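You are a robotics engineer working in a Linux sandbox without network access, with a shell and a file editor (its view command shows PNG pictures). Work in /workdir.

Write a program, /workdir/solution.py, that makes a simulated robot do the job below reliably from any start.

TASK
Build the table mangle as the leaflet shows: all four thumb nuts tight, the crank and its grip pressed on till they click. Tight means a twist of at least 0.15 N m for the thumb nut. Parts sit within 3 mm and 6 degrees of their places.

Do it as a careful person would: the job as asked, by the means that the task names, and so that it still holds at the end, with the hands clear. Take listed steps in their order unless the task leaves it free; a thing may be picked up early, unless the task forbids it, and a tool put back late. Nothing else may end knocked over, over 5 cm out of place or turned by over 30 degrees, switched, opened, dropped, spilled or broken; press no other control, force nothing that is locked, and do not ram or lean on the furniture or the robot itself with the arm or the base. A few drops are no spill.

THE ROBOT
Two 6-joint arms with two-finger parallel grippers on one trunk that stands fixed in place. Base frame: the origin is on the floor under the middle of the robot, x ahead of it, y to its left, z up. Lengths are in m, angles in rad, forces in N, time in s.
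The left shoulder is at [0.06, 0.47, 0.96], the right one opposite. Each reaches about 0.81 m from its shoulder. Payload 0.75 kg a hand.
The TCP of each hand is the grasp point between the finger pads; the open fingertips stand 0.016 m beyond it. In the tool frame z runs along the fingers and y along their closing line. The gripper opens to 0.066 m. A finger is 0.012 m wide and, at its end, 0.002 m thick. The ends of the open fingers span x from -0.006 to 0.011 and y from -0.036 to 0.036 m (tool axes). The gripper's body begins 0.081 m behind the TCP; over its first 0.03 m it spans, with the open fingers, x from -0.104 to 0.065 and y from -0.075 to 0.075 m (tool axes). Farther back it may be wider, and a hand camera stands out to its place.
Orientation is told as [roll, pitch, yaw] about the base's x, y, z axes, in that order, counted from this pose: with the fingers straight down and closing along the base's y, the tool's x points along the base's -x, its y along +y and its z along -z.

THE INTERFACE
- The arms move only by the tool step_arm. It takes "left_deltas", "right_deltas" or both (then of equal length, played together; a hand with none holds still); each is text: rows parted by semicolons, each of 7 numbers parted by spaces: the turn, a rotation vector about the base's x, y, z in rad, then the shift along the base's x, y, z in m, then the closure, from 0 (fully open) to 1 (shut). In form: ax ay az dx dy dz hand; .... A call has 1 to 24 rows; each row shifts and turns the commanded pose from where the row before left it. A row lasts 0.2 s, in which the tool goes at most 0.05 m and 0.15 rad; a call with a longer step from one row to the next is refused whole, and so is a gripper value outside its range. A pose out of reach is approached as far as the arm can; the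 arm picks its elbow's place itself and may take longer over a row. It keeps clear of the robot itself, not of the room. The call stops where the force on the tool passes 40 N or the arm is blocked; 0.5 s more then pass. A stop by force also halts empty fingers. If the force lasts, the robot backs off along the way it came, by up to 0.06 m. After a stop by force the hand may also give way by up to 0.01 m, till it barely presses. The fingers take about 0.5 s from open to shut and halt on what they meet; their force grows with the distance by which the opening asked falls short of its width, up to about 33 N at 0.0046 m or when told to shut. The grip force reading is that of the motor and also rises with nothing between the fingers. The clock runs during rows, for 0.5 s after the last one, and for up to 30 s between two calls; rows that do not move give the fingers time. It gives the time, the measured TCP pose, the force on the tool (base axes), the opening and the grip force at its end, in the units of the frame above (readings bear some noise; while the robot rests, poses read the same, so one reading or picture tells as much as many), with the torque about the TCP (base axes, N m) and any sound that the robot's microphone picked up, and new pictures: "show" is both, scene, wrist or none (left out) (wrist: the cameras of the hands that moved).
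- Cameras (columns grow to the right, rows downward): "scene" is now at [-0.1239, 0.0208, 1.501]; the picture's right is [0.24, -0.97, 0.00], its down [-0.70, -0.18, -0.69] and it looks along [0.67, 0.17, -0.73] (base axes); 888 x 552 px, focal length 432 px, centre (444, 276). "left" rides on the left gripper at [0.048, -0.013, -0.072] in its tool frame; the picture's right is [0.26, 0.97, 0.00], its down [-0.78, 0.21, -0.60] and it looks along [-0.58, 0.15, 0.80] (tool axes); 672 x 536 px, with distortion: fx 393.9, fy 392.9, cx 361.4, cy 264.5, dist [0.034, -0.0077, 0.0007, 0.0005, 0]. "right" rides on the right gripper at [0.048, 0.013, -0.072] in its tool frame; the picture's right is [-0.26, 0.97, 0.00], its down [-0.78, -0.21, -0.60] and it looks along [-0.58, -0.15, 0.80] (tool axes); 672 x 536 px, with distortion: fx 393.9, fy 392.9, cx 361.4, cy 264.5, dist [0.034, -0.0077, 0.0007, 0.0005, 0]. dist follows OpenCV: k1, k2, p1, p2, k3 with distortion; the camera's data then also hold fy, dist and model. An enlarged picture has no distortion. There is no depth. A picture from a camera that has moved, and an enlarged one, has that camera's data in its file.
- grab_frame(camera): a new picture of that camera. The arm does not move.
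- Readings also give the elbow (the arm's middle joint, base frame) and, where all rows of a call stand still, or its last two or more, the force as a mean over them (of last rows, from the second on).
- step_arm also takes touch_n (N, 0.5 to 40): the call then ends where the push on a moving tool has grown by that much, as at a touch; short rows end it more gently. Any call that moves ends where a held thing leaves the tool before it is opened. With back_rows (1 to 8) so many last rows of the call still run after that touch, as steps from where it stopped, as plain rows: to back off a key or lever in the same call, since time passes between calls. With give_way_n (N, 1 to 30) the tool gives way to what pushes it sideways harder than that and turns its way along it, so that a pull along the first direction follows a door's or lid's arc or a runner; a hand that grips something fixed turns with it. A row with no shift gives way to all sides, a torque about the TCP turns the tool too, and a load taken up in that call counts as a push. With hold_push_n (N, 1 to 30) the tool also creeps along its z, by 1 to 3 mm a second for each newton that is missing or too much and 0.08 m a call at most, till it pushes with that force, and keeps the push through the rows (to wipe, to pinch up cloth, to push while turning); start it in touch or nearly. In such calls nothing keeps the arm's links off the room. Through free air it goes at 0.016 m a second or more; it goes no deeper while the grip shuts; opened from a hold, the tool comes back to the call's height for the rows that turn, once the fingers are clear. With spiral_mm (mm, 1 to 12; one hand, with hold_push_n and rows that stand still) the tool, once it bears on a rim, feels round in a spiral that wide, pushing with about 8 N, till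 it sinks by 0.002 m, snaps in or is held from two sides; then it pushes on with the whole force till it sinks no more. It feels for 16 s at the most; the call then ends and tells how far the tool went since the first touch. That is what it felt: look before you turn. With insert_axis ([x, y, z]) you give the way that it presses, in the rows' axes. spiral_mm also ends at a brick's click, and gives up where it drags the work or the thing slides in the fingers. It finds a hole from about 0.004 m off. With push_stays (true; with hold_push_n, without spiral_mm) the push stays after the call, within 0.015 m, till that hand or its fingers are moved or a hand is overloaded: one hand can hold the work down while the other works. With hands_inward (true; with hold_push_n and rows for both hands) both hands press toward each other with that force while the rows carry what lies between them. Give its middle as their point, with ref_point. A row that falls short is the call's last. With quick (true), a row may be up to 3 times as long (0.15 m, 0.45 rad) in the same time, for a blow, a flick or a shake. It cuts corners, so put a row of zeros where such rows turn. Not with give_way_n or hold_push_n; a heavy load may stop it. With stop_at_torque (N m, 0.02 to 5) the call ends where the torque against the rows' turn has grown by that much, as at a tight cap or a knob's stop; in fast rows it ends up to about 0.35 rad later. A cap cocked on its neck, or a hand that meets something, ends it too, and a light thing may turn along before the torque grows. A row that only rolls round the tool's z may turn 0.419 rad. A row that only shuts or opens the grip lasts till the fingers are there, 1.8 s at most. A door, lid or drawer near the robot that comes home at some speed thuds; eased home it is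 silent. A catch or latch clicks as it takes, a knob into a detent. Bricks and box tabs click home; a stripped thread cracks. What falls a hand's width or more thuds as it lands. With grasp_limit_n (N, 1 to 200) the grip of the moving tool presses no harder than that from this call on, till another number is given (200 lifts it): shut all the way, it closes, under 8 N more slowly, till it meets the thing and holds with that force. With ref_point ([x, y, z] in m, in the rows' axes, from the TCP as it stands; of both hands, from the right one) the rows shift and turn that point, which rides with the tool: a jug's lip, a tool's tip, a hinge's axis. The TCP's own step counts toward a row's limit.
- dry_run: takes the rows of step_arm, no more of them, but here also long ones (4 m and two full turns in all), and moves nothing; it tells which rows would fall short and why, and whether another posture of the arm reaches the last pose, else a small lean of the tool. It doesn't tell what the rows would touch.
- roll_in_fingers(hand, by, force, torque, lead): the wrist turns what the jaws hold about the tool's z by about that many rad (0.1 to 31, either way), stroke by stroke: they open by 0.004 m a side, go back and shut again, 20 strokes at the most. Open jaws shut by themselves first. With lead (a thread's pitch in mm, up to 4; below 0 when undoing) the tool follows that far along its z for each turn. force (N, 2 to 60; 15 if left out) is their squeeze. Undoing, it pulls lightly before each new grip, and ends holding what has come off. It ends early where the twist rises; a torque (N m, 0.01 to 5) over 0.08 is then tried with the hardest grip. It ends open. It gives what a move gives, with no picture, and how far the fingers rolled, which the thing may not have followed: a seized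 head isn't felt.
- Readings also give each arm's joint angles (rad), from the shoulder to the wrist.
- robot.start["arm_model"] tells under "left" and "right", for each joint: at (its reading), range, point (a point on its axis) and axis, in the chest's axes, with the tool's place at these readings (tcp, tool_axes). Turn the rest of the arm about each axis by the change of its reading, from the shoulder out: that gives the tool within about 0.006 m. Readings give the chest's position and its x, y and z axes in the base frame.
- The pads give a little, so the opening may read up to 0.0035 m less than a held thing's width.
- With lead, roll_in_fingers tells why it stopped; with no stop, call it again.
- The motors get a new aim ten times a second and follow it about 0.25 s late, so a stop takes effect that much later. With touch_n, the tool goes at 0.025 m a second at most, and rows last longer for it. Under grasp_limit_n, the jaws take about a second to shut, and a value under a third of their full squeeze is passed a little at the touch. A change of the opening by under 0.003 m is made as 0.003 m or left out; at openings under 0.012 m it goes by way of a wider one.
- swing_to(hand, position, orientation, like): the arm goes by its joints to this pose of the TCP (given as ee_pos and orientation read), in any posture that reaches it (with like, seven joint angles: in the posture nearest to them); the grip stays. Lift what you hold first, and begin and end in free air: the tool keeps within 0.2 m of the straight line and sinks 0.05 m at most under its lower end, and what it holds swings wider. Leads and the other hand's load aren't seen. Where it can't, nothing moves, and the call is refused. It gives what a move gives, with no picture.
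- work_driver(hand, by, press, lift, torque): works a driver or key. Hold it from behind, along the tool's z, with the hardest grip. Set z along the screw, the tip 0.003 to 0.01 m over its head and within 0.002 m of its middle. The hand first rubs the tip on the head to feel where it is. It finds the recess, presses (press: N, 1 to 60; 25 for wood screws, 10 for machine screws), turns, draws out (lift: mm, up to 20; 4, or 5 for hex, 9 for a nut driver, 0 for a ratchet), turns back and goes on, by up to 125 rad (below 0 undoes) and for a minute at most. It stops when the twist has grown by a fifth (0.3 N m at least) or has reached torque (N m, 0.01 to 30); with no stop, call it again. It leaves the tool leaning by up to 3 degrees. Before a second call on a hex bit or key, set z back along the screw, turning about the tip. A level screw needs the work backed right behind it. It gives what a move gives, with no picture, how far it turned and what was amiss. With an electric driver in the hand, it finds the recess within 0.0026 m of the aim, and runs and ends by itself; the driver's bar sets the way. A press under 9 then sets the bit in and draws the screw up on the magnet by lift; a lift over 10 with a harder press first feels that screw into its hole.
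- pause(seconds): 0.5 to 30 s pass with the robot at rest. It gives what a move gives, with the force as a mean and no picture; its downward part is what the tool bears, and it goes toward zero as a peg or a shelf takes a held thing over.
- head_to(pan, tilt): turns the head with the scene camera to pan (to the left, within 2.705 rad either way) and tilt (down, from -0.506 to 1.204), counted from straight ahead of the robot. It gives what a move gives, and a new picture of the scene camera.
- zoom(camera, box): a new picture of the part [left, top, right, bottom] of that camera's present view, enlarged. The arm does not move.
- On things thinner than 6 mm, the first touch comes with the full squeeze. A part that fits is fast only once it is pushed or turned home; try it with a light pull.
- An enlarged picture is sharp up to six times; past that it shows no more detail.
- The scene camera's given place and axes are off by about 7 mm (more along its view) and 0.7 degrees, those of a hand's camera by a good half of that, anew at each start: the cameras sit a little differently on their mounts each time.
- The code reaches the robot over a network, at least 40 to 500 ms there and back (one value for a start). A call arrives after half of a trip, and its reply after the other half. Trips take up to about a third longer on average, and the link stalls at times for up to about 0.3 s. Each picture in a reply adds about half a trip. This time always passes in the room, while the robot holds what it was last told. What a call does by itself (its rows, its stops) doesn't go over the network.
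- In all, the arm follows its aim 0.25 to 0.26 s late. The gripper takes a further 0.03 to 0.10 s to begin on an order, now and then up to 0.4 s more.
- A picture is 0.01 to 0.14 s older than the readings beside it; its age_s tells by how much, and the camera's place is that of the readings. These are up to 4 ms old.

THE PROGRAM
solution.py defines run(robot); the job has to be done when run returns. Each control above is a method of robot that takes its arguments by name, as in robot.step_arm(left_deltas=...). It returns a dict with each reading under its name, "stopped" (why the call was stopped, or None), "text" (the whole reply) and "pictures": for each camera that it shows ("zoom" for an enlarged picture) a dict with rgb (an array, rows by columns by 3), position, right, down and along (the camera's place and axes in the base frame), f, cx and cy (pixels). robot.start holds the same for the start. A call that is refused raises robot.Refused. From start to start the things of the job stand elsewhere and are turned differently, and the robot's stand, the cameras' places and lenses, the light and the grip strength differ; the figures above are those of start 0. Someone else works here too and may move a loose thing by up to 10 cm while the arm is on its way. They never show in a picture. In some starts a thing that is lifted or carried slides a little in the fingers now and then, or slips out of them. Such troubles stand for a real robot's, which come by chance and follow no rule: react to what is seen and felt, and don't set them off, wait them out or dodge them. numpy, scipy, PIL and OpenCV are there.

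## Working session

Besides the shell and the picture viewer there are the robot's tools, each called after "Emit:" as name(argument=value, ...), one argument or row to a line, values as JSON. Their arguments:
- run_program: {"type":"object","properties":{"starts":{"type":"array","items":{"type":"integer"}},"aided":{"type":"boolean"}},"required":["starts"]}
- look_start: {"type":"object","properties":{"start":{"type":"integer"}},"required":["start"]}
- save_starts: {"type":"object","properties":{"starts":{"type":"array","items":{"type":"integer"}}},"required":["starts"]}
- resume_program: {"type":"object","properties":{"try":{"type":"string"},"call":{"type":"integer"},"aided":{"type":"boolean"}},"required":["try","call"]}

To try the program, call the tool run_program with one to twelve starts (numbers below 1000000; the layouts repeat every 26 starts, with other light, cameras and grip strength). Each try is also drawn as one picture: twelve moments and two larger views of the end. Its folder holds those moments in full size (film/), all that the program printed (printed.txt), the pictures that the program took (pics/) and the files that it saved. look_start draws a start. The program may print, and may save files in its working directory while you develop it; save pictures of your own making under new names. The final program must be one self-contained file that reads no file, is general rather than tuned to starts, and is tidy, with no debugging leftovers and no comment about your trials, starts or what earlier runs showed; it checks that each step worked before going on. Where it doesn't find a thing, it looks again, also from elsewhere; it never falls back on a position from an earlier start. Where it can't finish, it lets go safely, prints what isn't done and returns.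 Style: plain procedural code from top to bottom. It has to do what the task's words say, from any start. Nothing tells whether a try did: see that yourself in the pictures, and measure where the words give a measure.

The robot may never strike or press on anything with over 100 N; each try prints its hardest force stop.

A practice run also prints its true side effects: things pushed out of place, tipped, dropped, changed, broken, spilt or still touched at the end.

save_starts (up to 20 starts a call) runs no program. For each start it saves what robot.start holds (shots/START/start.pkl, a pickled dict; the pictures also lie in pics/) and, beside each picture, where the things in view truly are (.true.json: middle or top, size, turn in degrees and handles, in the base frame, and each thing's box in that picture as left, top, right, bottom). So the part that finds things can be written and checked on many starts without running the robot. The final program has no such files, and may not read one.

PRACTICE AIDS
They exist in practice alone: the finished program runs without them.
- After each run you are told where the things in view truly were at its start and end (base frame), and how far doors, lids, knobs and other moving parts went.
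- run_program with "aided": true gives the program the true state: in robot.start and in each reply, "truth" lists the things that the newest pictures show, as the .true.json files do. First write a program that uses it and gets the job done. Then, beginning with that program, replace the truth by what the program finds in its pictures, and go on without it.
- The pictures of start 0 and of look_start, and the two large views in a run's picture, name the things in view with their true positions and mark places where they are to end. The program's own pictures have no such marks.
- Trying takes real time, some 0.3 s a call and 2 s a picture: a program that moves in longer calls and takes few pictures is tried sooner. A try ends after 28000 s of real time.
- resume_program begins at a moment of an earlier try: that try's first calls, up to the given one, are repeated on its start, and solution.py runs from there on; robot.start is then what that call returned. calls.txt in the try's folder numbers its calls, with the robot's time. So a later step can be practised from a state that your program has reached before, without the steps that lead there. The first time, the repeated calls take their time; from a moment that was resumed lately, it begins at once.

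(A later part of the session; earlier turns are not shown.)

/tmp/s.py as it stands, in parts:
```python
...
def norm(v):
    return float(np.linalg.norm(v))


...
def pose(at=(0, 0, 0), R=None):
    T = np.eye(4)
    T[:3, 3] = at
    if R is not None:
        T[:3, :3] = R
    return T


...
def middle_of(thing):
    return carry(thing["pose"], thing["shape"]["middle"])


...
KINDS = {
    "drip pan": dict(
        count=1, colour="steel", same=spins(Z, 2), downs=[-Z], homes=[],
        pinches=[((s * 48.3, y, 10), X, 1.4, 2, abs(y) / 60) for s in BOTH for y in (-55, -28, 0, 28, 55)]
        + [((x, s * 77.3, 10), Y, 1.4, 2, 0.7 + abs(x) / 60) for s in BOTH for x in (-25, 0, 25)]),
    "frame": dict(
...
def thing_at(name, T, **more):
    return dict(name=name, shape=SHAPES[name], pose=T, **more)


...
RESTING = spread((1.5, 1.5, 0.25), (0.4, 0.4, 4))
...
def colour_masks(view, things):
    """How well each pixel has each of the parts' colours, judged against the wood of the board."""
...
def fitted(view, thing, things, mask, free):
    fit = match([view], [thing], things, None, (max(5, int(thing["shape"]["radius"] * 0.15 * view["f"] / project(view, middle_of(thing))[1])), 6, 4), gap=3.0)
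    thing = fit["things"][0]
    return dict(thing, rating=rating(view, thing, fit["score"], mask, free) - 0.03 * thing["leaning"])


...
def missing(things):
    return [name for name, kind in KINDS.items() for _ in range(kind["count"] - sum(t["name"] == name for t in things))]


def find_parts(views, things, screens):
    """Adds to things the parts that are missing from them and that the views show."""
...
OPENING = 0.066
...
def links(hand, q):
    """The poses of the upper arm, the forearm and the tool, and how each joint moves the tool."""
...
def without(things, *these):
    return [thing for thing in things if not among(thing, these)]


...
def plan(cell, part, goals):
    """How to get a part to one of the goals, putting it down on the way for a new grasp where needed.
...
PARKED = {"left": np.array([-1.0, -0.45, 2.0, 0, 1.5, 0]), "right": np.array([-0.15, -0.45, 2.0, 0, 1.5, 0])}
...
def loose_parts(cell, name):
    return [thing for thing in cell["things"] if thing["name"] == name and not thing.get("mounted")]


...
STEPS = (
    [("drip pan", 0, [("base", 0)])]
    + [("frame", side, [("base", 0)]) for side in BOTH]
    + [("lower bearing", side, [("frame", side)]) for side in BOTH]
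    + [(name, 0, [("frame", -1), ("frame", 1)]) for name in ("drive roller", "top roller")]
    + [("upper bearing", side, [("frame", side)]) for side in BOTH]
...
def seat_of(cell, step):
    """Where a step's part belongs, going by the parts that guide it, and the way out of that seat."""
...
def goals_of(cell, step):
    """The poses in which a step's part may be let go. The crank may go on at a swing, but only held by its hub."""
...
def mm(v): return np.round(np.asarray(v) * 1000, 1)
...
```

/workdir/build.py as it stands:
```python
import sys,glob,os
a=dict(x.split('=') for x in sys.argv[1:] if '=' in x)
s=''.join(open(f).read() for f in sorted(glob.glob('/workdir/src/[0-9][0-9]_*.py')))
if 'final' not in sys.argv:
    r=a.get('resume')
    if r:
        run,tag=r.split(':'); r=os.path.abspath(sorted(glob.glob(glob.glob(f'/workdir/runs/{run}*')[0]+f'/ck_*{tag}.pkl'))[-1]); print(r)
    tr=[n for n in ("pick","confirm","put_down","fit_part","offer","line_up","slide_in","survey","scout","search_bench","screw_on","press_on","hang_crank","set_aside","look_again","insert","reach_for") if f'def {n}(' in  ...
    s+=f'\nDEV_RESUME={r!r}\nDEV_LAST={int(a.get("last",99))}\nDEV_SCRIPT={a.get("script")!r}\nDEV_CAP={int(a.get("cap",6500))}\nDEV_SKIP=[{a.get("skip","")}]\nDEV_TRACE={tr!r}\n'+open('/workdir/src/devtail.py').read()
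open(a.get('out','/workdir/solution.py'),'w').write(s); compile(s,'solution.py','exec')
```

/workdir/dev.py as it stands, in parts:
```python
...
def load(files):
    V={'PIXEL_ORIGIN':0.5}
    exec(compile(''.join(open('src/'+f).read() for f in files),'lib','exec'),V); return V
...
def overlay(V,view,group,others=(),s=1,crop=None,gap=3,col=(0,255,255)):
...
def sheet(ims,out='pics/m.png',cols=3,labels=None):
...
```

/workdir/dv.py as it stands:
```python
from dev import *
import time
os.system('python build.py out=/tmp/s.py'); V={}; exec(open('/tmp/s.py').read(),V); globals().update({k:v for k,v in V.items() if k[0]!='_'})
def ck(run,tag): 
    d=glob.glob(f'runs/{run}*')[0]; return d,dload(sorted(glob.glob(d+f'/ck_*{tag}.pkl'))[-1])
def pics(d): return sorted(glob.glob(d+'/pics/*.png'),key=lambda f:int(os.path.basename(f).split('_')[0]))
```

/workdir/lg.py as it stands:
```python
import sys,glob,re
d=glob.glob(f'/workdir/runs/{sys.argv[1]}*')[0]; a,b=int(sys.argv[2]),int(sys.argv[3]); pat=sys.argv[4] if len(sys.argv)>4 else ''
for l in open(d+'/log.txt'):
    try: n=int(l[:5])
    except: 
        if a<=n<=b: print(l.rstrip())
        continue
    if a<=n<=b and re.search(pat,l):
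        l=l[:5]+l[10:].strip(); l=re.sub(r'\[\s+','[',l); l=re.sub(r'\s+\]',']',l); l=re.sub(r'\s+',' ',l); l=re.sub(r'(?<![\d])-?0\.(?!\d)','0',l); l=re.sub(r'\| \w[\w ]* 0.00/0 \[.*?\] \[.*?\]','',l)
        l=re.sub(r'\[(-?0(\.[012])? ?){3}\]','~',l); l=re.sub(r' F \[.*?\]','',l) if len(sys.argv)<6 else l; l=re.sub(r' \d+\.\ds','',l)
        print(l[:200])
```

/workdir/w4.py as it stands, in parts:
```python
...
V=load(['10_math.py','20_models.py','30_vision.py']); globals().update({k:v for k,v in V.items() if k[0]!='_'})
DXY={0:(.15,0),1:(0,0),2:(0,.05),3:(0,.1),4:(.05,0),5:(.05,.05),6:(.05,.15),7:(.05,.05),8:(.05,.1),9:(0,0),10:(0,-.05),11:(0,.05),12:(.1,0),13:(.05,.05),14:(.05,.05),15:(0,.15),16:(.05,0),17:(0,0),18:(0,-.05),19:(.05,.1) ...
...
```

View /workdir/pics/m.png

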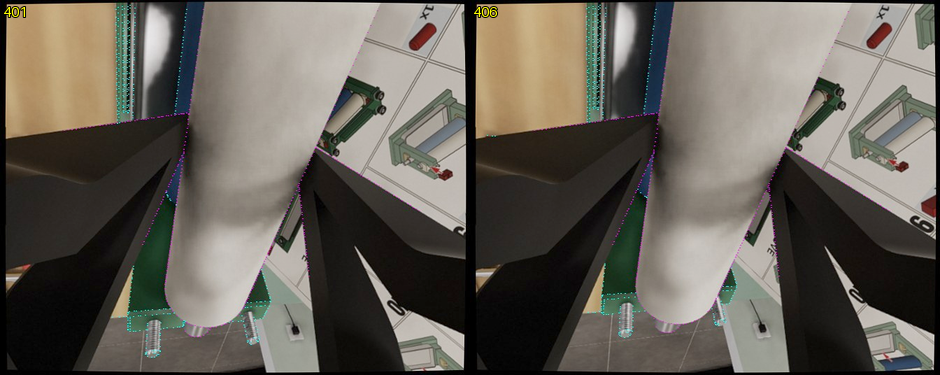

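```bash
cd /workdir; cp -r src src_bak2; cat > mkscenes.py <<'E'
from dv import *
from w4 import survey as wsurvey, DXY
REG=pickle.load(open('reg.pkl','rb')); S={}
for s in REG:
    B,T,vs=wsurvey(s)
    for v,P in zip(vs,REG[s]): v['pose']=P; v['rides']=False
    th=[thing_at(n,np.eye(4)) for n in('board','holders','base')]; sc=[thing_at(n,np.eye(4)) for n in('table','leaflet')]
    find_parts(vs[:3],th,sc); find_parts(vs[:3],th,sc); m1=missing(th)
    for v in vs[3:]:
        if missing(th): find_parts([v],th,sc)
    bad=[]
    for x in T:
        c=[y for y in th if y['name']==x['name']]
        y=min(c,key=lambda y:norm(middle_of(y)-middle_of(x)),default=None)
        if y is None or norm(middle_of(y)-middle_of(x))>.004: bad.append((x['name'],mm(middle_of(x)).tolist(),x['tilt'],y and mm(middle_of(y)).tolist()))
    print(s,m1,missing(th),bad,flush=True)
    S[s]=[(t['name'],t['pose'],t['leaning']) for t in th[3:]]
pickle.dump(S,open('scenes.pkl','wb'))
E
time python mkscenes.py; rm -f log.txt
```

```text
0 [] [] []
2 [] [] [('upper bearing', [91.4, 351.0, 10.0], 24, [133.4, 376.1, 5.9])]
3 [] [] []
4 [] [] []
5 [] [] [('lower bearing', [82.4, 279.0, 7.0], 25, [80.8, 274.0, 10.7])]
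6 [] [] []
7 [] [] []
8 [] [] [('upper bearing', [85.4, 293.0, 10.0], 27, [139.0, 384.1, 11.4])]
9 ['lower bearing'] [] [('crank', [55.4, -354.0, 11.0], 60, [106.0, 216.4, 8.8])]
10 ['lower bearing'] [] []
11 ['crank'] [] []
12 [] [] [('lower bearing', [83.4, 263.0, 6.0], 34, [80.3, 262.1, 9.1])]
13 [] [] []
14 [] [] [('lower bearing', [87.4, 276.0, 6.0], 23, [99.1, 273.8, 3.6])]
15 ['lower bearing'] [] []
16 ['lower bearing'] [] []
17 [] [] []
18 [] [] [('thumb nut', [-132.6, -258.0, 7.0], 0, [-222.4, -186.0, 7.4]), ('thumb nut', [-125.6, -300.0, 7.0], 0, [-20.1, -382.8, 0.8])]
19 [] [] []
20 [] [] []
21 ['crank'] [] [('crank', [-6.6, -350.0, 9.0], 90, [76.4, 201.1, 25.1]), ('upper bearing', [100.4, 320.0, 4.0], 90, [134.7, 388.6, 5.9])]
22 ['lower bearing'] [] [('lower bearing', [85.4, 301.0, 6.0], 27, [70.4, 296.9, 21.5])]
23 [] [] []
25 ['lower bearing'] [] []
real	8m16.683s
user	8m40.983s
sys	0m18.929s
```

```bash
cd /workdir; cat > w22.py <<'E'
from dv import *
from w4 import survey as wsurvey, DXY
REG=pickle.load(open('reg.pkl','rb')); S=pickle.load(open('scenes.pkl','rb')); ims=[]; lab=[]
for s,name,near in ((2,'upper bearing',(133,376)),(8,'upper bearing',(139,384)),(9,'crank',(106,216)),(21,'crank',(76,201)),(18,'thumb nut',(-20,-382)),(22,'lower bearing',(70,297))):
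    B,T,vs=wsurvey(s)
    for v,P in zip(vs,REG[s]): v['pose']=P; v['rides']=False
    th=[thing_at(n,np.eye(4)) for n in('board','holders','base')]+[thing_at(n,P,leaning=l,cov=RESTING) for n,P,l in S[s]]; sc=[thing_at(n,np.eye(4)) for n in('table','leaflet')]
    y=min([t for t in th if t['name']==name],key=lambda t:norm(middle_of(t)[:2]*1000-near)); v=vs[0] if near[1]>0 else vs[2]
    mask=colour_masks(v,th+sc)[KINDS[name]['colour']].astype(np.float32)
    print(s,name,fitted(v,y,without(th,y)+sc,mask,v['valid'].astype(np.float32))['rating'])
    ims.append(overlay(V,v,[t for t in th if t['name']==name],without(th,y),s=.6)); lab.append(s)
    if s in(9,21): ims.append(overlay(V,vs[2],[t for t in th if t['name']==name],s=.6)); lab.append(s)
sheet(ims,cols=3,labels=lab)
E
time python w22.py
```

```text
2 upper bearing 0.28829213095310247
8 upper bearing 0.207264953998868
9 crank 0.25571415659146823
21 crank 0.13121716501905584
18 thumb nut 0.6102565270382109
22 lower bearing -0.03
real	0m3.099s
user	0m3.344s
sys	0m0.118s
```

View /workdir/pics/m.png

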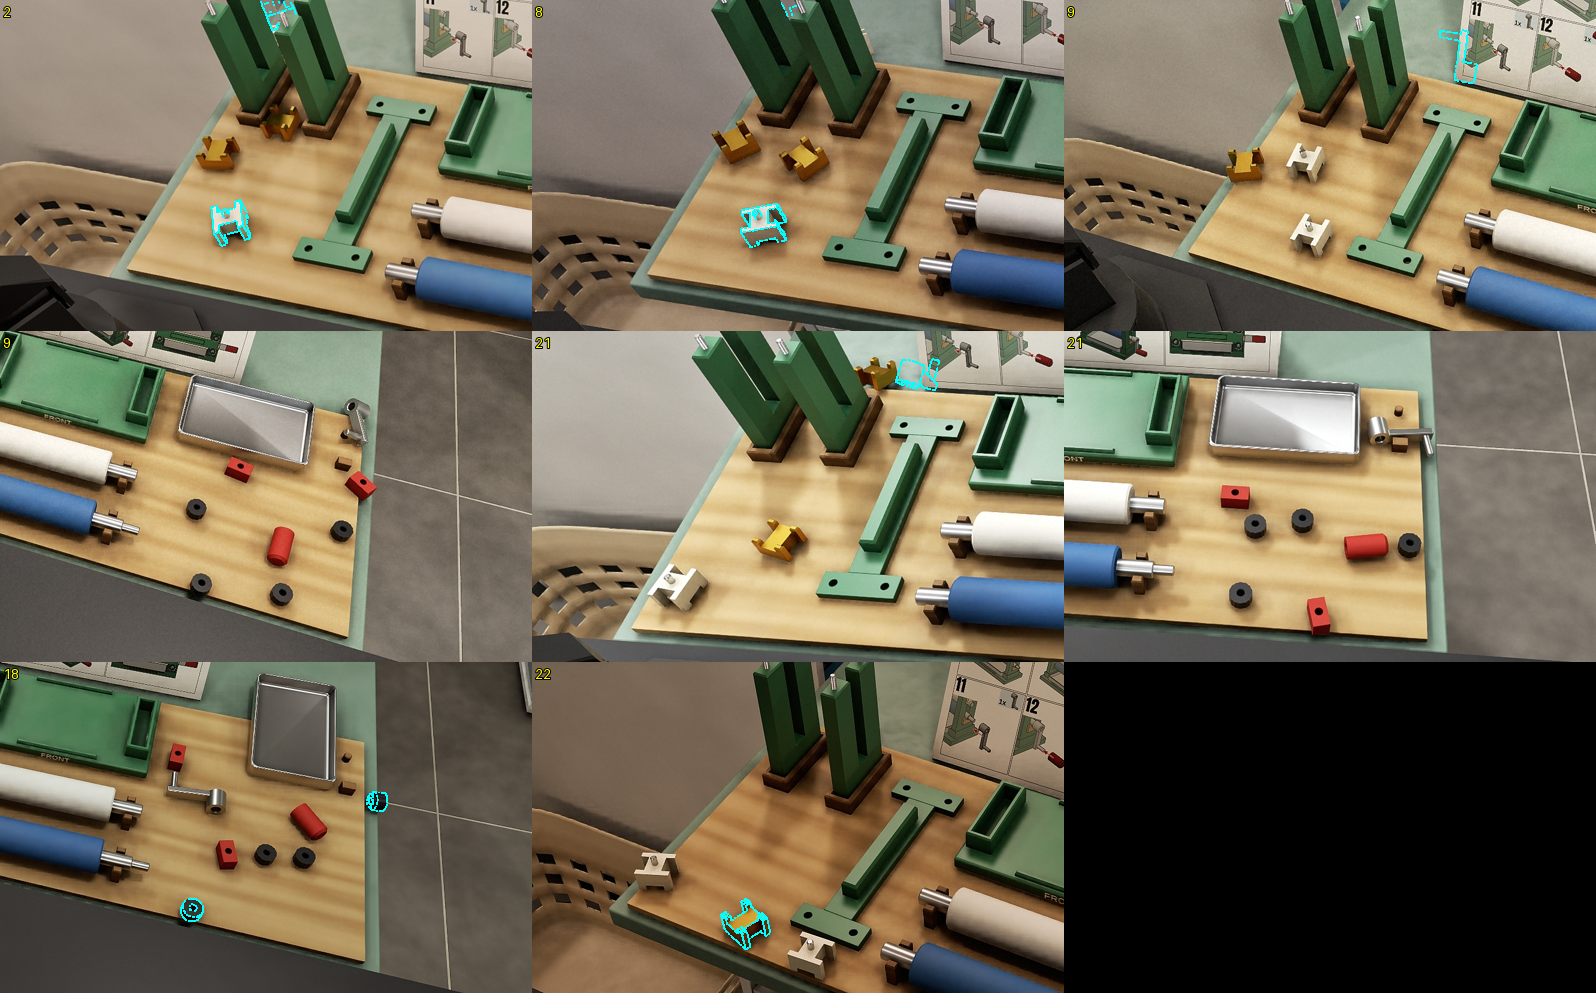

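```bash
cd /workdir; cat > w23.py <<'E'
from dv import *
from w4 import survey as wsurvey, DXY
REG=pickle.load(open('reg.pkl','rb')); S=pickle.load(open('scenes.pkl','rb')); ims=[]; lab=[]
name=os.environ.get('N','crank'); k=int(os.environ.get('K',2))
inner=V['identify']; calls=[]
def ident(view,n,pixel,*a,**kw):
    t=time.time(); r=inner(view,n,pixel,*a,**kw); calls.append('%s:%.2f%s'%(np.round(pixel).astype(int),r['rating'] if r else -1,'L' if r and r['leaning'] else '')); return r
V['identify']=ident
for s in [int(a) for a in sys.argv[1:]] or REG:
    B,T,vs=wsurvey(s); t=time.time(); calls.clear()
    for v,P in zip(vs,REG[s]): v['pose']=P; v['rides']=False
    th=[thing_at(n,np.eye(4)) for n in('board','holders','base')]+[thing_at(n,P,leaning=l,cov=RESTING) for n,P,l in S[s] if n!=name]
    sc=[thing_at(n,np.eye(4)) for n in('table','leaflet')]+[thing_at('platform',pose(np.array([0,0,.96])-B))]; n0=len(th)
    find_parts([vs[k]],th,sc); new=th[n0:]
    print(s,'%.1fs'%(time.time()-t),[(mm(middle_of(y)).round().tolist(),round(y['rating'],2),y['leaning']) for y in new],[(mm(middle_of(x)).round().tolist(),x['tilt']) for x in T if x['name']==name],*calls,flush=True)
    if new: ims.append(overlay(V,vs[k],new,s=190,crop='auto',gap=2.5)); lab.append(s)
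sheet(ims,cols=8,labels=lab)
E
time python w23.py
```

```text
0 2.1s [([77.0, -336.0, 6.0], 0.46, True)] [] [574 120]:0.46L [510 536]:0.11 [584 120]:0.46L [656 448]:0.11
2 0.1s [([12.0, -347.0, 23.0], 0.59, False)] [([11.0, -347.0, 23.0], 0)]
3 1.6s [([51.0, -357.0, 9.0], 0.46, False)] [] [637 175]:0.46 [672  14]:0.34L
4 0.9s [([-5.0, -335.0, 9.0], 0.51, False)] [] [560 202]:0.51 [609 119]:0.14 [623 469]:0.14
5 0.9s [([37.0, -375.0, 6.0], 0.45, True)] [] [623 161]:0.45L [602 476]:0.12
6 1.1s [([1.0, -375.0, 9.0], 0.25, False)] [] [512  56]:0.11 [640 176]:0.25
7 0.1s [([11.0, -347.0, 23.0], 0.62, False)] []
8 1.0s [([-112.0, -274.0, 9.0], 0.46, False)] [([-111.0, -274.0, 9.0], 90)] [462 306]:0.46 [ 64 289]:0.33L [488 320]:0.46 [648 440]:0.14
9 2.4s [([43.0, -349.0, 24.0], 0.35, True)] [([55.0, -354.0, 11.0], 60)] [596 156]:0.35L [609 147]:0.35L [616 448]:0.16L
10 1.9s [([-60.0, -346.0, 9.0], 0.52, False)] [([-59.0, -346.0, 9.0], 90)] [568 262]:0.52 [609 252]:0.45 [644 462]:0.12
11 0.9s [([-46.0, -360.0, 36.0], 0.4, True)] [] [637 231]:0.40L [630  77]:0.14
12 1.8s [([44.0, -360.0, 9.0], 0.54, False)] [] [570  88]:0.54 [594  90]:0.54 [675 414]:0.10
13 2.6s [([47.0, -377.0, 8.0], 0.35, True)] [] [534 532]:0.35L [632 144]:0.35L [656 448]:0.16
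14 2.4s [([-7.0, -346.0, 35.0], 0.33, True)] [] [586 494]:0.18 [623 217]:0.33L [616 329]:0.27L
15 0.1s [([11.0, -347.0, 23.0], 0.63, False)] [([11.0, -347.0, 23.0], 0)]
16 1.6s [([-273.0, -295.0, 22.0], 0.36, True)] [] [500 524]:0.36L [609 133]:0.25 [644 462]:0.15
17 0.8s [([26.0, -351.0, 9.0], 0.42, False)] [] [602  91]:0.13 [623 196]:0.42
18 0.3s [([-66.0, -173.0, 9.0], 0.5, False)] [] [328 218]:0.50 [644 434]:0.13 [637 147]:0.13
19 0.1s [([11.0, -347.0, 23.0], 0.66, False)] []
20 0.9s [([-94.0, -146.0, 9.0], 0.45, False)] [] [287 248]:0.45 [623 462]:0.15 [301 238]:0.45
21 0.8s [([-8.0, -350.0, 9.0], 0.44, False)] [([-7.0, -350.0, 9.0], 90)] [600 176]:0.44 [584  56]:0.14
22 0.1s [([11.0, -347.0, 23.0], 0.62, False)] [([11.0, -347.0, 23.0], 0)]
23 1.6s [([-174.0, -287.0, 9.0], 0.48, False)] [] [482 408]:0.48 [148 474]:0.23L [313 496]:0.12 [616 304]:0.13 [664 504]:0.19
25 1.4s [([74.0, -375.0, 13.0], 0.28, True)] [] [112 176]:0.24L [686  21]:0.13 [665 182]:0.28L
real	0m31.134s
user	0m33.374s
sys	0m1.228s
```

View /workdir/pics/m.png

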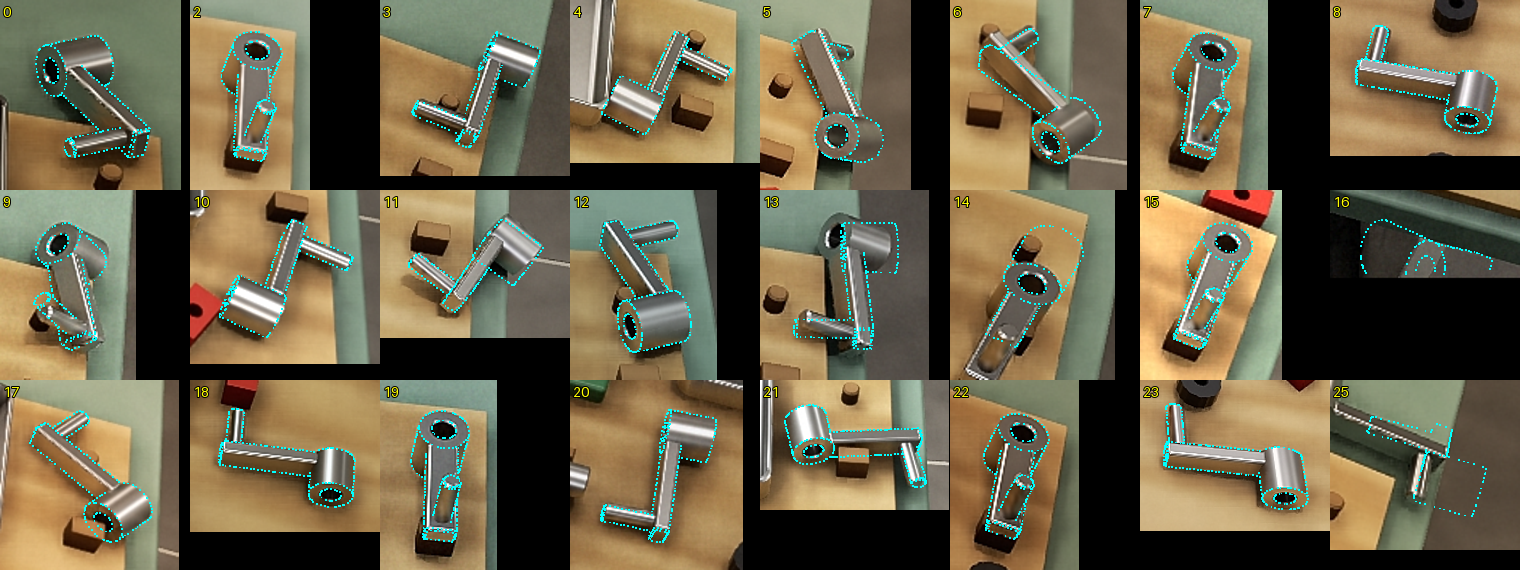

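```bash
cd /workdir; cat > w21.py <<'E'
from dv import *
from w4 import DXY
import copy
S=pickle.load(open('scenes.pkl','rb'))
d,c0=ck('029_start105','s00'); 
S[1]=[(t['name'],t['pose'],t['leaning']) for t in c0['cell']['things'][3:]]
S[24]=S[12]
def make(s):
    d,c=ck('029_start105','s00'); cell=c['cell']; B=np.array([.4576+DXY[s][0],.15+DXY[s][1],.75]); cell['origin']=B; cell['chest']=np.array([0,0,.96])
    for h in cell['hands'].values():
        h['shoulder']=np.array([.06,-.47*h['sign'],.96])-B+(h['shoulder']+c0['cell']['origin']-[.06,-.47*h['sign'],.96])*[0,0,1]; h['error']=np.zeros(18); h['q']=PARKED[h['side']].copy(); h['read']=links(h,h['q'])[2]; h['width']=OPENING
    th=[thing_at(n,np.eye(4)) for n in('board','holders','base')]; cell['mounted']={('base',0):th[2]}
    cell['things']=th+[thing_at(n,P,leaning=l,cov=RESTING) for n,P,l in S[s]]
    return cell
if __name__=='__main__':
  last=int(os.environ.get('LAST',18)); only=os.environ.get('ONLY')
  for s in [int(a) for a in sys.argv[1:]] or sorted(S):
    cell=make(s); out=[]; t0=time.time()
    for i,step in enumerate(STEPS[:last]):
        parts=loose_parts(cell,step[0]); part=None; txt=''; t=time.time()
        if not parts: out.append('%d:MISSING'%i); part=thing_at(step[0],np.eye(4)); cell['things'].append(part)
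        elif only and str(i) not in only.split(','): part=parts[0]
        else:
          for rep in range(4):
            routes=[(r,p) for p in ([part] if part else parts) for r in [V['plan'].__closure__[2].cell_contents(cell,p,goals_of(cell,step)) if 0 else plan(cell,p,goals_of(cell,step))] if r]
            if not routes: txt+='NONE'; part=part or parts[0]; break
            r,part=min(routes,key=lambda o:o[0]['cost']+o[1]['leaning'])
            if rep==0: txt+='%.0f'%r['cost']
            txt+=r['hand']['side'][0]
            if 'turn' in r['stop']: break
            part['pose']=r['stop']['pose']; part['leaning']=False
          out.append('%d:%s%s'%(i,txt,'(%.0fs)'%(time.time()-t) if time.time()-t>6 else ''))
        part.update(pose=seat_of(cell,step)[0],mounted=True); cell['mounted'][step[:2]]=part
    print(s,' '.join(out),'%.0fs'%(time.time()-t0),flush=True)
E
(timeout 560 python w21.py 0 1 2 3 4 5 6 7 8 9 10 11 12 > /tmp/a.txt 2>&1 &) ; timeout 560 python w21.py 13 14 15 16 17 18 19 20 21 22 23 24 25 > /tmp/b.txt 2>&1; sleep 5; cat /tmp/a.txt /tmp/b.txt; rm -f log.txt
```

```text
0 0:NONE 1:3l 2:0l 3:7l 4:2l 5:0l 6:0l 7:2l 8:1l 9:4l 10:6rl 11:4l 12:1l 13:1l 14:3r 15:6rl 16:18rr 17:2r 7s
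1 0:1l 1:0l 2:0l 3:2l 4:4l 5:0l 6:0l 7:1l 8:0l 9:4r 10:6rl 11:0l 12:0l 13:0l 14:1l 15:1l 16:8r 17:0r 6s
2 0:1l 1:0l 2:0l 3:2l 4:5l 5:0l 6:0l 7:1l 8:0l 9:2l 10:6rl 11:0l 12:0l 13:0l 14:1l 15:1l 16:2r 17:0r 6s
3 0:0l 1:0l 2:0l 3:2l 4:2l 5:0l 6:0l 7:0l 8:0l 9:0l 10:0l 11:1l 12:0l 13:0l 14:1l 15:1l 16:3l 17:0l 3s
4 0:2l 1:0l 2:0l 3:2l 4:2l 5:0l 6:0l 7:1l 8:0l 9:1l 10:6rl 11:1l 12:1l 13:0l 14:0l 15:1l 16:7r 17:1r 4s
5 0:1l 1:0l 2:0l 3:3l 4:7l 5:0l 6:0l 7:1l 8:1l 9:0l 10:6rl 11:0l 12:0l 13:0l 14:0l 15:0l 16:8r 17:1r 5s
6 0:0l 1:0l 2:0l 3:2l 4:2l 5:0l 6:0l 7:0l 8:1l 9:0l 10:0l 11:0l 12:0l 13:0l 14:0l 15:0l 16:13ll 17:0l 7s
7 0:2l 1:0l 2:0l 3:2l 4:2l 5:0l 6:0l 7:1l 8:1l 9:0l 10:7rl 11:0l 12:0l 13:0l 14:1l 15:7rl 16:3r 17:1r 5s
8 0:1l 1:0l 2:0l 3:2l 4:2l 5:0l 6:0l 7:1l 8:1l 9:0l 10:0l 11:0l 12:0l 13:0l 14:0l 15:0l 16:10r 17:2r 7s
9 0:1l 1:0l 2:0l 3:2l 4:2l 5:0l 6:0l 7:1l 8:0l 9:1l 10:6rl 11:0l 12:0l 13:1l 14:1r 15:3l 16:10lr 17:1r 6s
10 0:1r 1:1l 2:0l 3:3l 4:2l 5:0l 6:0l 7:1l 8:1l 9:1l 10:6rl 11:0l 12:1l 13:0l 14:1l 15:6rl 16:8r 17:1r 7s
11 0:1l 1:0l 2:0l 3:2l 4:4l 5:0l 6:0l 7:1l 8:0l 9:0l 10:0l 11:1l 12:0l 13:0l 14:0l 15:7rl 16:2l 17:1r 7s
12 0:24l 1:1l 2:0l 3:3l 4:11ll 5:0l 6:0l 7:1l 8:1l 9:1l 10:6rl 11:2l 12:1l 13:0l 14:1r 15:6rl 16:14rr 17:1r 11s
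13 0:1l 1:0l 2:0l 3:2l 4:2l 5:0l 6:0l 7:1l 8:1l 9:0l 10:0l 11:0l 12:0l 13:1l 14:1l 15:1l 16:5l 17:1l 5s
14 0:1l 1:0l 2:0l 3:2l 4:7l 5:0l 6:0l 7:1l 8:1l 9:1l 10:1l 11:0l 12:0l 13:1l 14:1r 15:2l 16:11lr(19s) 17:1r 24s
15 0:0l 1:0l 2:0l 3:2l 4:3l 5:0l 6:0l 7:0l 8:0l 9:0l 10:9rl 11:1l 12:0l 13:0l 14:0l 15:0l 16:4r 17:0l 5s
16 0:1l 1:0l 2:0l 3:2l 4:5l 5:0l 6:0l 7:1l 8:0l 9:6rl 10:6rl 11:1l 12:1l 13:0l 14:1r 15:6rl 16:10lr 17:0r 6s
17 0:1l 1:0l 2:0l 3:2l 4:2l 5:0l 6:0l 7:1l 8:1l 9:1l 10:6rl 11:0l 12:0l 13:0l 14:1l 15:6rl 16:10lr 17:1r 6s
18 0:1r 1:1l 2:0l 3:3l 4:2l 5:0l 6:0l 7:1l 8:3l 9:1r 10:8rl 11:0l 12:1l 13:1l 14:1r 15:2l 16:8r 17:1r 11s
19 0:1l 1:0l 2:0l 3:2l 4:2l 5:0l 6:0l 7:1l 8:0l 9:0l 10:0l 11:0l 12:0l 13:0l 14:0l 15:0l 16:4r 17:2l 4s
20 0:1r 1:1l 2:0l 3:3l 4:4l 5:0l 6:0l 7:1l 8:0l 9:1r 10:6rl 11:0l 12:1l 13:1l 14:1r 15:6r 16:13rr(12s) 17:1r 16s
21 0:0l 1:0l 2:0l 3:2l 4:2l 5:0l 6:0l 7:0l 8:0l 9:0l 10:6ll 11:1l 12:0l 13:0l 14:0l 15:0l 16:3l 17:1r 7s
22 0:1l 1:0l 2:0l 3:2l 4:6l 5:0l 6:0l 7:1l 8:0l 9:0l 10:0l 11:1l 12:1l 13:0l 14:0l 15:2l 16:16rl(6s) 17:7rl 11s
23 0:2r 1:2l 2:0l 3:4l 4:2l 5:0l 6:0l 7:2l 8:1l 9:1r 10:6rl 11:1l 12:1l 13:1l 14:1r 15:16rrl 16:8r 17:0r 9s
24 0:NONE 1:3l 2:0l 3:11ll 4:12ll 5:0l 6:0l 7:10ll 8:1l 9:15rrl 10:7rl 11:5l 12:2r 13:1l 14:1r 15:6rl 16:15rr 17:1r 9s
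25 0:1l 1:0l 2:0l 3:2l 4:3l 5:0l 6:0l 7:1l 8:1l 9:0l 10:0l 11:0l 12:0l 13:1l 14:1l 15:7rl 16:15ll(10s) 17:1l 12s
```

```bash
cd /workdir; python lg.py 029_start105 1217 1510 'push|plan|STOP|slide_to|swing|press|rub|fingers|look.*held' F | cut -c1-170 | awk 'NR<=150'
```

```text
1217 plan crank [-133.2 -282.1 10.6] [91.1 -45.3 98.7] right cost 8.4 n1 w22 z@pick [-4. -1. -9.] z@stop [8. 3. -5.] goal
1220 fingers 66.0 -> 65.7 0.1
1224 fingers 36.0 -> 35.6 0.0
1232 fingers 0.0 -> 20.5 33.5
1234 look r [0.4 -0.4 0.4] ~ | held 0.56/120 [-1.3 0 0.6] [-0.1 0 0.8]
1234 plan crank [-131.6 -279.3 54.5] [91.2 -46.3 96.9] right cost 3.2 n1 w22 z@pick [-4. -1. -9.] z@stop [8. 3. -5.] goal
1237 look r [8.3 8.7 5.] [0.9 -0.1 0.5] | held 0.65/119 ~ [-0.2 0.7 0.2] | drive rol 0.33/82 ~ [-0.3 0 0.3]
1239 look r [0.6 0 -0.3] ~ | held 0.66/119 ~ ~ | drive rol 0.32/79 ~ ~
1241 look r [-4.9 -0.8 1.3] [0.5 -2.2 -1.2] | held 0.66/119 ~ ~ | drive rol 0.30/76 ~ ~
1247 look r [0.2 0.3 0] ~ | held 0.65/119 ~ ~ | drive rol 0.31/79 ~ ~
1250 look r [-0.1 -0.3 -0.4] ~ | held 0.68/105 ~ ~ | drive rol 0.38/45 ~ ~
1251 rub [-0.7 -13.2 -0.4]
1254 look r [0.2 -0.4 0.1] ~ | held 0.66/105 ~ ~ | drive rol 0.49/44 ~ ~
1254 slide_to 11.0 True [-0.4 -11.4 0.1]
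1257 look r ~ ~ | held 0.66/105 ~ ~ | drive rol 0.46/62 ~ ~
1257 slide_to 1.0 True [-0.2 -3.2 -0.5]
1258 push 3 [-12.3 -130.7 83.] [6. 6. -11.]
1259 push 6 [-12.3 -130.4 83.2] [2. -3. -9.]
1260 push 9 [-12.3 -130.2 83.3] [4. -2. -9.]
1261 push 12 [-12.3 -129.5 83.5] [3. -9. -11.]
1262 push 15 [-12.8 -127.6 84.1] [4. -11. -9.]
1263 push 18 [-12.7 -126. 85.1] [3. -20. -10.]
1264 push 21 [-12.7 -124.4 86.] [0 -21. -8.]
1265 push 24 [-13.2 -121.8 87.3] [-4. -32. -8.]
1266 push 27 [-13.4 -120.1 87.9] [-4. -32. -6.]
1267 STOPPED step_arm stopped in row 4 (right hand): the force on the tool passed its limit at 40 N (the readings are from after the stop); the commanded pose is now the 
1267 push 30 [-12.7 -121.9 86.1] [1. 2. -1.]
1268 press_on = False
1270 look r [0.6 0.8 0.7] ~ | held 0.65/111 [-3.7 -0.1 0.7] [1.1 0.4 0.3] | drive rol 0.24/80 ~ ~
1272 look r [-0.6 0.5 0.3] ~ | held 0.64/111 ~ ~ | drive rol 0.23/77 ~ ~
1274 look r ~ ~ | held 0.62/112 ~ ~ | drive rol 0.22/64 ~ ~
1279 look r ~ ~ | held 0.64/112 ~ ~ | drive rol 0.24/63 ~ ~
1282 look r [0 0 -0.3] ~ | held 0.64/97 ~ ~ | drive rol 0.24/50 ~ ~
1283 rub [-1.4 -15.3 -4.3]
1286 look r [-0.3 0.1 0.2] ~ | held 0.65/97 ~ ~ | drive rol 0.47/49 ~ ~
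1288 look r ~ ~ | held 0.65/97 ~ ~ | drive rol 0.45/50 ~ ~
1294 look r ~ ~ | held 0.64/101 ~ ~ | drive rol 0.44/50 ~ ~
1300 look r ~ ~ | held 0.64/99 ~ ~ | drive rol 0.41/50 ~ ~
1306 look r ~ ~ | held 0.64/100 ~ ~ | drive rol 0.46/50 ~ ~
1309 look r [-0.3 -0.3 0] ~ | held 0.63/96 [-0.3 -0.1 -0.1] ~ | drive rol 0.45/47 ~ ~
1310 rub [2. -14.7 -1.7]
1313 look r [0 -0.3 0.1] ~ | held 0.56/97 [-0.2 0 0.8] [0 1.9 0] | drive rol 0.42/50 ~ ~
1313 slide_to 11.0 True [2.8 -14. -1.3]
1316 look r [-0.3 0 0] ~ | held 0.59/116 [0.7 -0.3 5.5] [1.5 18. 0.4] | drive rol 0.32/62 ~ ~
1318 rub [1. -13.6 -2.1]
1319 STOPPED step_arm stopped in row 5 (right hand): the force on the tool passed its limit at 40 N (the readings are from after the stop); the commanded pose is now the 
1321 look r [-1.5 0 1.] [-0.1 0.5 -0.5] | held 0.58/55 ~ [0 0.3 0] | drive rol 0.28/60 ~ ~
1323 look r ~ ~ | held 0.50/81 ~ [0.1 0.3 0] | drive rol 0.31/50 ~ ~
1329 look r ~ ~ | held 0.53/75 ~ ~ | drive rol 0.24/52 ~ ~
1335 look r ~ ~ | held 0.52/70 ~ ~ | drive rol 0.24/50 ~ ~
1340 look r ~ ~ | held 0.55/66 ~ ~ | drive rol 0.26/53 ~ ~
1341 STOPPED step_arm stopped in row 5 (right hand): the force on the tool passed its limit at 40 N (the readings are from after the stop); the commanded pose is now the 
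1343 look r ~ ~ | held 0.59/51 ~ ~ | drive rol 0.28/61 ~ ~
1344 rub [2. -14.8 -5.9]
1345 STOPPED step_arm stopped in row 4 (right hand): the force on the tool passed its limit at 40 N (the readings are from after the stop); the commanded pose is now the 
1347 look r [-0.3 -0.2 0] ~ | held 0.57/57 ~ ~ | drive rol 0.25/49 ~ ~
1347 slide_to 1.0 False [1.9 -15.1 -6.2]
1349 look r [0.6 0.6 0.4] ~ | held 0.53/136 ~ [-0.1 0.3 0.1] | drive rol 0.29/49 ~ ~
1349 plan crank [1.1 -147.8 64.7] [-0.4 -134.8 1.4] right cost 10.9 n2 w22 z@pick [9. 0 -5.] z@stop [-2. -2. -10.] [-123.4 -196.2 11.]
1352 look r [0.4 -2.6 -1.2] [-0.4 -0.4 0] | held 0.53/134 ~ ~
1354 look r [-0.1 0.1 0.5] ~ | held 0.46/136 ~ [0 -0.3 0.1]
1358 fingers 36.0 -> 36.4 0.1
1360 plan crank [-120.7 -195.1 11.] [-86.7 -50. -93.5] right cost 5.3 n1 w22 z@pick [2. -3. -9.] z@stop [8. 3. -5.] goal
1361 fingers 66.0 -> 66.1 0.0
1365 fingers 36.0 -> 36.0 0.1
1376 fingers 0.0 -> 20.5 32.8
1378 look r [0 -0.2 0.3] ~ | held 0.54/251 ~ [0.1 0.4 -0.3]
1378 plan crank [-120.8 -193.8 51.7] [-86.1 -50.7 -92.6] right cost 3.0 n1 w22 z@pick [2. -3. -9.] z@stop [8. 3. -5.] goal
1381 look r [0.9 3.8 2.7] [1.2 -1.5 -0.4] | held 0.53/240 [0.6 0.4 2.5] [-1.5 -3.7 1.6] | drive rol 0.42/90 ~ ~
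1383 look r [0.1 0.7 -0.6] [0.1 -0.2 -0.3] | held 0.52/240 ~ ~ | drive rol 0.36/102 ~ ~
1385 look r ~ ~ | held 0.55/239 ~ ~ | drive rol 0.34/84 ~ ~
1388 look r [0.3 0.2 -0.1] ~ | held 0.55/239 ~ ~ | drive rol 0.37/85 ~ ~
1391 look r [0.3 -0.2 -0.2] ~ | held 0.55/239 ~ ~ | drive rol 0.48/72 ~ ~
1391 slide_to 11.0 True [-0.8 -13.4 -0.4]
1394 look r [-0.4 -0.3 0.1] ~ | held 0.57/239 ~ ~ | drive rol 0.50/66 ~ ~
1394 slide_to 1.0 True [1.2 -4.3 -0.2]
1395 push 3 [-12.8 -125.8 83.3] [2. 0 -9.]
1396 push 6 [-13.3 -124.7 83.4] [4. 3. -10.]
1397 push 9 [-13.9 -122.9 84.] [1. -9. -8.]
1398 push 12 [-14.5 -120.5 85.2] [1. -13. -8.]
1399 push 15 [-14.6 -118.5 85.8] [0 -20. -10.]
1400 push 18 [-14.6 -116.6 86.3] [-3. -26. -8.]
1401 push 21 [-14.5 -116.3 86.7] [1. -22. -9.]
1402 push 24 [-15.1 -114. 87.3] [-1. -31. -9.]
1403 push 27 [-14.8 -113.8 87.5] [0 -26. -9.]
1404 STOPPED step_arm stopped in row 3 (right hand): the force on the tool passed its limit at 40 N (the readings are from after the stop); the commanded pose is now the 
1404 push 30 [-14. -115.1 86.2] [1. 0 0]
1405 press_on = False
1407 look r [1.1 0.1 0.4] [0.2 -0.1 0.3] | held 0.49/242 [2.3 0.1 0.6] [-0.3 0.7 0.2] | drive rol 0.35/106 ~ ~
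1409 look r [-0.1 0.5 0.1] ~ | held 0.50/246 ~ ~ | drive rol 0.40/107 ~ ~
1411 look r ~ ~ | held 0.51/247 ~ ~ | drive rol 0.34/91 ~ ~
1417 look r ~ ~ | held 0.51/245 ~ ~ | drive rol 0.38/88 ~ ~
1420 look r [0.3 -0.2 0.1] ~ | held 0.52/245 ~ ~ | drive rol 0.44/84 ~ ~
1421 rub [-0.2 -13.8 -4.1]
1424 look r [-0.4 0.1 -0.1] ~ | held 0.52/245 ~ ~ | drive rol 0.41/83 ~ ~
1424 slide_to 11.0 True [0.6 -14.1 -3.5]
1427 look r [-0.3 -0.2 0.1] [0 -0.1 -0.3] | held 0.46/242 [0.3 0.2 1.5] [-0.1 -2.4 0.1] | drive rol 0.49/99 ~ ~
1428 rub [0.8 -13.6 -3.8]
1431 look r ~ ~ | held 0.44/241 [0.1 0.1 0.6] [-0.1 -1.8 0.1] | drive rol 0.50/101 ~ ~
1433 look r ~ ~ | held 0.48/243 ~ [-0.1 -1. 0] | drive rol 0.51/98 ~ ~
1439 look r ~ ~ | held 0.50/245 ~ ~ | drive rol 0.56/89 ~ ~
1443 look r [-0.2 -0.4 0.2] ~ | held 0.52/244 ~ ~ | drive rol 0.46/69 ~ ~
1443 slide_to 1.0 True [2. -3.9 -0.3]
1444 push 3 [-13. -120.6 83.4] [1. -1. -7.]
1445 push 6 [-12.9 -117.7 85.5] [5. 4. -9.]
1446 push 9 [-13.4 -116.9 85.4] [-3. -18. -9.]
1447 push 12 [-13.3 -116.1 85.9] [-3. -16. -8.]
1448 push 15 [-13.6 -115.3 86.2] [-1. -19. -10.]
1449 push 18 [-13.3 -114.4 86.6] [2. -10. -9.]
1450 push 21 [-13.3 -113.9 86.8] [-4. -29. -8.]
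1451 STOPPED step_arm stopped in row 3 (right hand): the force on the tool passed its limit at 40 N (the readings are from after the stop); the commanded pose is now the 
1451 push 24 [-13.4 -115.2 85.2] [-1. 0 0]
1452 press_on = False
1454 look r [0.8 -0.6 -0.1] ~ | held 0.47/245 [-0.3 -0.1 0.1] [0 -0.9 -0.3] | drive rol 0.47/129 ~ ~
1454 plan crank [0.6 -146.8 71.9] [1.3 -133.1 -2.6] right cost 10.8 n2 w22 z@pick [9. 2. -5.] z@stop [3. 1. -10.] [-143.8 -143.4 11.]
1456 look r [0.5 -2.3 -2.9] [-1.2 0.6 -0.2] | held 0.53/245 ~ ~
1458 look r [-0.1 -0.4 -0.4] ~ | held 0.51/245 ~ ~
1461 fingers 36.0 -> 36.4 0.1
1463 plan crank [-143.4 -144.3 11.] [-22.4 -83.5 -24.1] right cost 5.2 n1 w22 z@pick [3. 2. -9.] z@stop [8. 3. -5.] goal
1464 fingers 66.0 -> 66.1 0.1
1467 fingers 36.0 -> 36.0 0.1
1478 fingers 0.0 -> 20.5 33.2
1480 look r [0.1 0.9 -0.7] [0 -0.1 -0.3] | held 0.53/248 [-1. -0.3 0.3] [-0.4 -0.2 -0.1]
1480 plan crank [-144.2 -145.6 53.4] [-22.3 -83.4 -23.7] right cost 3.2 n1 w22 z@pick [3. 2. -9.] z@stop [8. 3. -5.] goal
1482 look r [0.6 2.5 3.7] [1. -0.8 0.1] | held 0.54/242 [0.6 0.3 1.7] [-0.8 -2. 1.] | drive rol 0.50/87 ~ ~
1484 look r ~ ~ | held 0.52/242 ~ ~ | drive rol 0.52/97 ~ ~
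1486 look r [0.1 0.1 -0.4] ~ | held 0.55/242 ~ ~ | drive rol 0.53/73 ~ ~
1489 look r ~ ~ | held 0.56/242 ~ ~ | drive rol 0.56/73 ~ ~
1492 look r [-0.1 0.1 -0.3] ~ | held 0.56/243 ~ ~ | drive rol 0.46/57 ~ ~
1492 slide_to 11.0 True [3.9 -14.2 1.8]
1495 look r [-0.2 -0.5 0.2] ~ | held 0.57/242 ~ ~ | drive rol 0.62/51 ~ ~
1495 slide_to 1.0 True [2.6 -2.6 -0.4]
1496 push 3 [-12.5 -122.5 83.9] [0 -3. -8.]
1497 push 6 [-13.1 -119.8 85.7] [-3. -10. -7.]
1498 push 9 [-13.4 -118.1 86.] [-4. -20. -6.]
1499 push 12 [-13.5 -117.1 86.1] [-9. -28. -6.]
1500 push 15 [-13.4 -116.6 86.5] [-7. -32. -5.]
1501 push 18 [-13.1 -115.2 87.1] [-9. -33. -6.] snap
1502 press_on = True
1504 fingers 28.5 -> 28.4 0.3
1508 swing -133.8 -> -129.8 0.38 hub [-0.8 -111.6 77.6] base [-0.1 2.7 0] ~
1509 fingers 66.0 -> 66.1 0.0
```

```bash
cd /workdir; grep -l -i "torque" *.py src/*.py; ls runs/009_start1 runs/010_start1 runs/029_start105 | head -60; cat src/explib.py; head -30 runs/029_start105/calls.txt | cut -c1-260; df -h /workdir | tail -1; du -sh runs/029_start105
```

```text
an1.py
an10.py
an2.py
an7.py
solution.py
src/50_arm.py
runs/009_start1:
calls.txt
film
film.png
pics
printed.txt
solution.py

runs/010_start1:
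calls.txt
film
film.png
log.pkl
pics
printed.txt
solution.py

runs/029_start105:
calls.txt
ck_0024_s00.pkl
ck_0170_s01.pkl
ck_0208_s02.pkl
ck_0241_s03.pkl
ck_0278_s04.pkl
ck_0318_s05.pkl
ck_0380_s06.pkl
ck_0496_s07.pkl
ck_0533_s08.pkl
ck_0573_s09.pkl
ck_0656_s10.pkl
ck_0751_s11.pkl
ck_0804_s12.pkl
ck_0925_s13.pkl
ck_1018_s14.pkl
ck_1130_s15.pkl
ck_1217_s16.pkl
ck_1508_s17.pkl
ck_1799_end.pkl
film
film.png
log.txt
moves.pkl
ov
pics
printed.txt
solution.py
import numpy as np, pickle, time, os
from scipy.spatial.transform import Rotation as Rot
R0 = np.diag([-1., 1., -1.])
LOG = []
def rd(r, h):
    return np.array(r[h+'_ee_pos']), Rot.from_euler('xyz', r[h+'_orientation']).as_matrix() @ R0
class Arm:
    def __init__(s, robot, h):
        s.robot, s.h = robot, h
        s.p, s.R = rd(robot.start, h); s.g = 0.
    def go(s, p=None, R=None, g=None, n=None, still=0, tag='', **kw):
        p = s.p if p is None else np.array(p, float); R = s.R if R is None else R
        if g is not None: s.g = g
        w = Rot.from_matrix(R @ s.R.T).as_rotvec(); d = p - s.p
        N = n or max(1, int(np.ceil(max(np.linalg.norm(d)/0.03, np.linalg.norm(w)/0.12))))
        rows = ["%.6f %.6f %.6f %.6f %.6f %.6f %.4f" % (*(w/N), *(d/N), s.g)]*N + ["0 0 0 0 0 0 %.4f" % s.g]*still
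        while rows:
            k = dict(kw)
            if len(rows) > 24: k.pop('show', None)
            t = time.time()
            r = s.robot.step_arm(**{s.h+'_deltas': ";".join(rows[:24])}, **k); rows = rows[24:]
            if r['stopped']: print(tag, 'STOPPED', r['stopped']); break
        s.p, s.R = p, R
        log(r, tag, hand=s.h, cmd_p=p, cmd_R=R, g=s.g, real=time.time()-t)
        return r
def log(r, tag, **kw):
    e = {k: v for k, v in r.items() if k != 'pictures'}
    e['pics'] = {c: {a: b for a, b in p.items() if a != 'rgb'} for c, p in r.get('pictures', {}).items()}
    e.update(tag=tag, **kw); LOG.append(e)
def save():
    pickle.dump(LOG, open('log.pkl', 'wb'))
def ori(yaw=0, tilt=0, az=0):
    """fingers lean by tilt toward azimuth az; yaw about vertical (degrees)"""
    a = np.radians(az)
    return Rot.from_rotvec(np.radians(tilt)*np.array([np.sin(a), -np.cos(a), 0])).as_matrix() @ Rot.from_euler('z', yaw, degrees=True).as_matrix() @ R0
1 4.5 s step_arm
2 9.1 s step_arm
3 12.7 s step_arm
4 12.9 s grab_frame
5 13.6 s zoom
6 13.8 s zoom
7 14.0 s zoom
8 44.6 s step_arm
9 44.8 s grab_frame
10 45.0 s grab_frame
11 49.7 s step_arm
12 49.8 s grab_frame
13 53.2 s step_arm
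14 56.5 s step_arm
15 56.6 s grab_frame
16 62.0 s step_arm
17 66.0 s step_arm
18 66.1 s grab_frame
19 66.3 s grab_frame
20 70.5 s step_arm
21 70.6 s grab_frame
22 74.9 s step_arm
23 78.3 s step_arm
24 78.4 s grab_frame
25 79.9 s step_arm
26 83.7 s step_arm
27 87.3 s step_arm
28 87.5 s grab_frame
29 88.0 s zoom
30 89.3 s step_arm
/dev/vda        252G  3.7G   78G   5% /
335M	runs/029_start105
```

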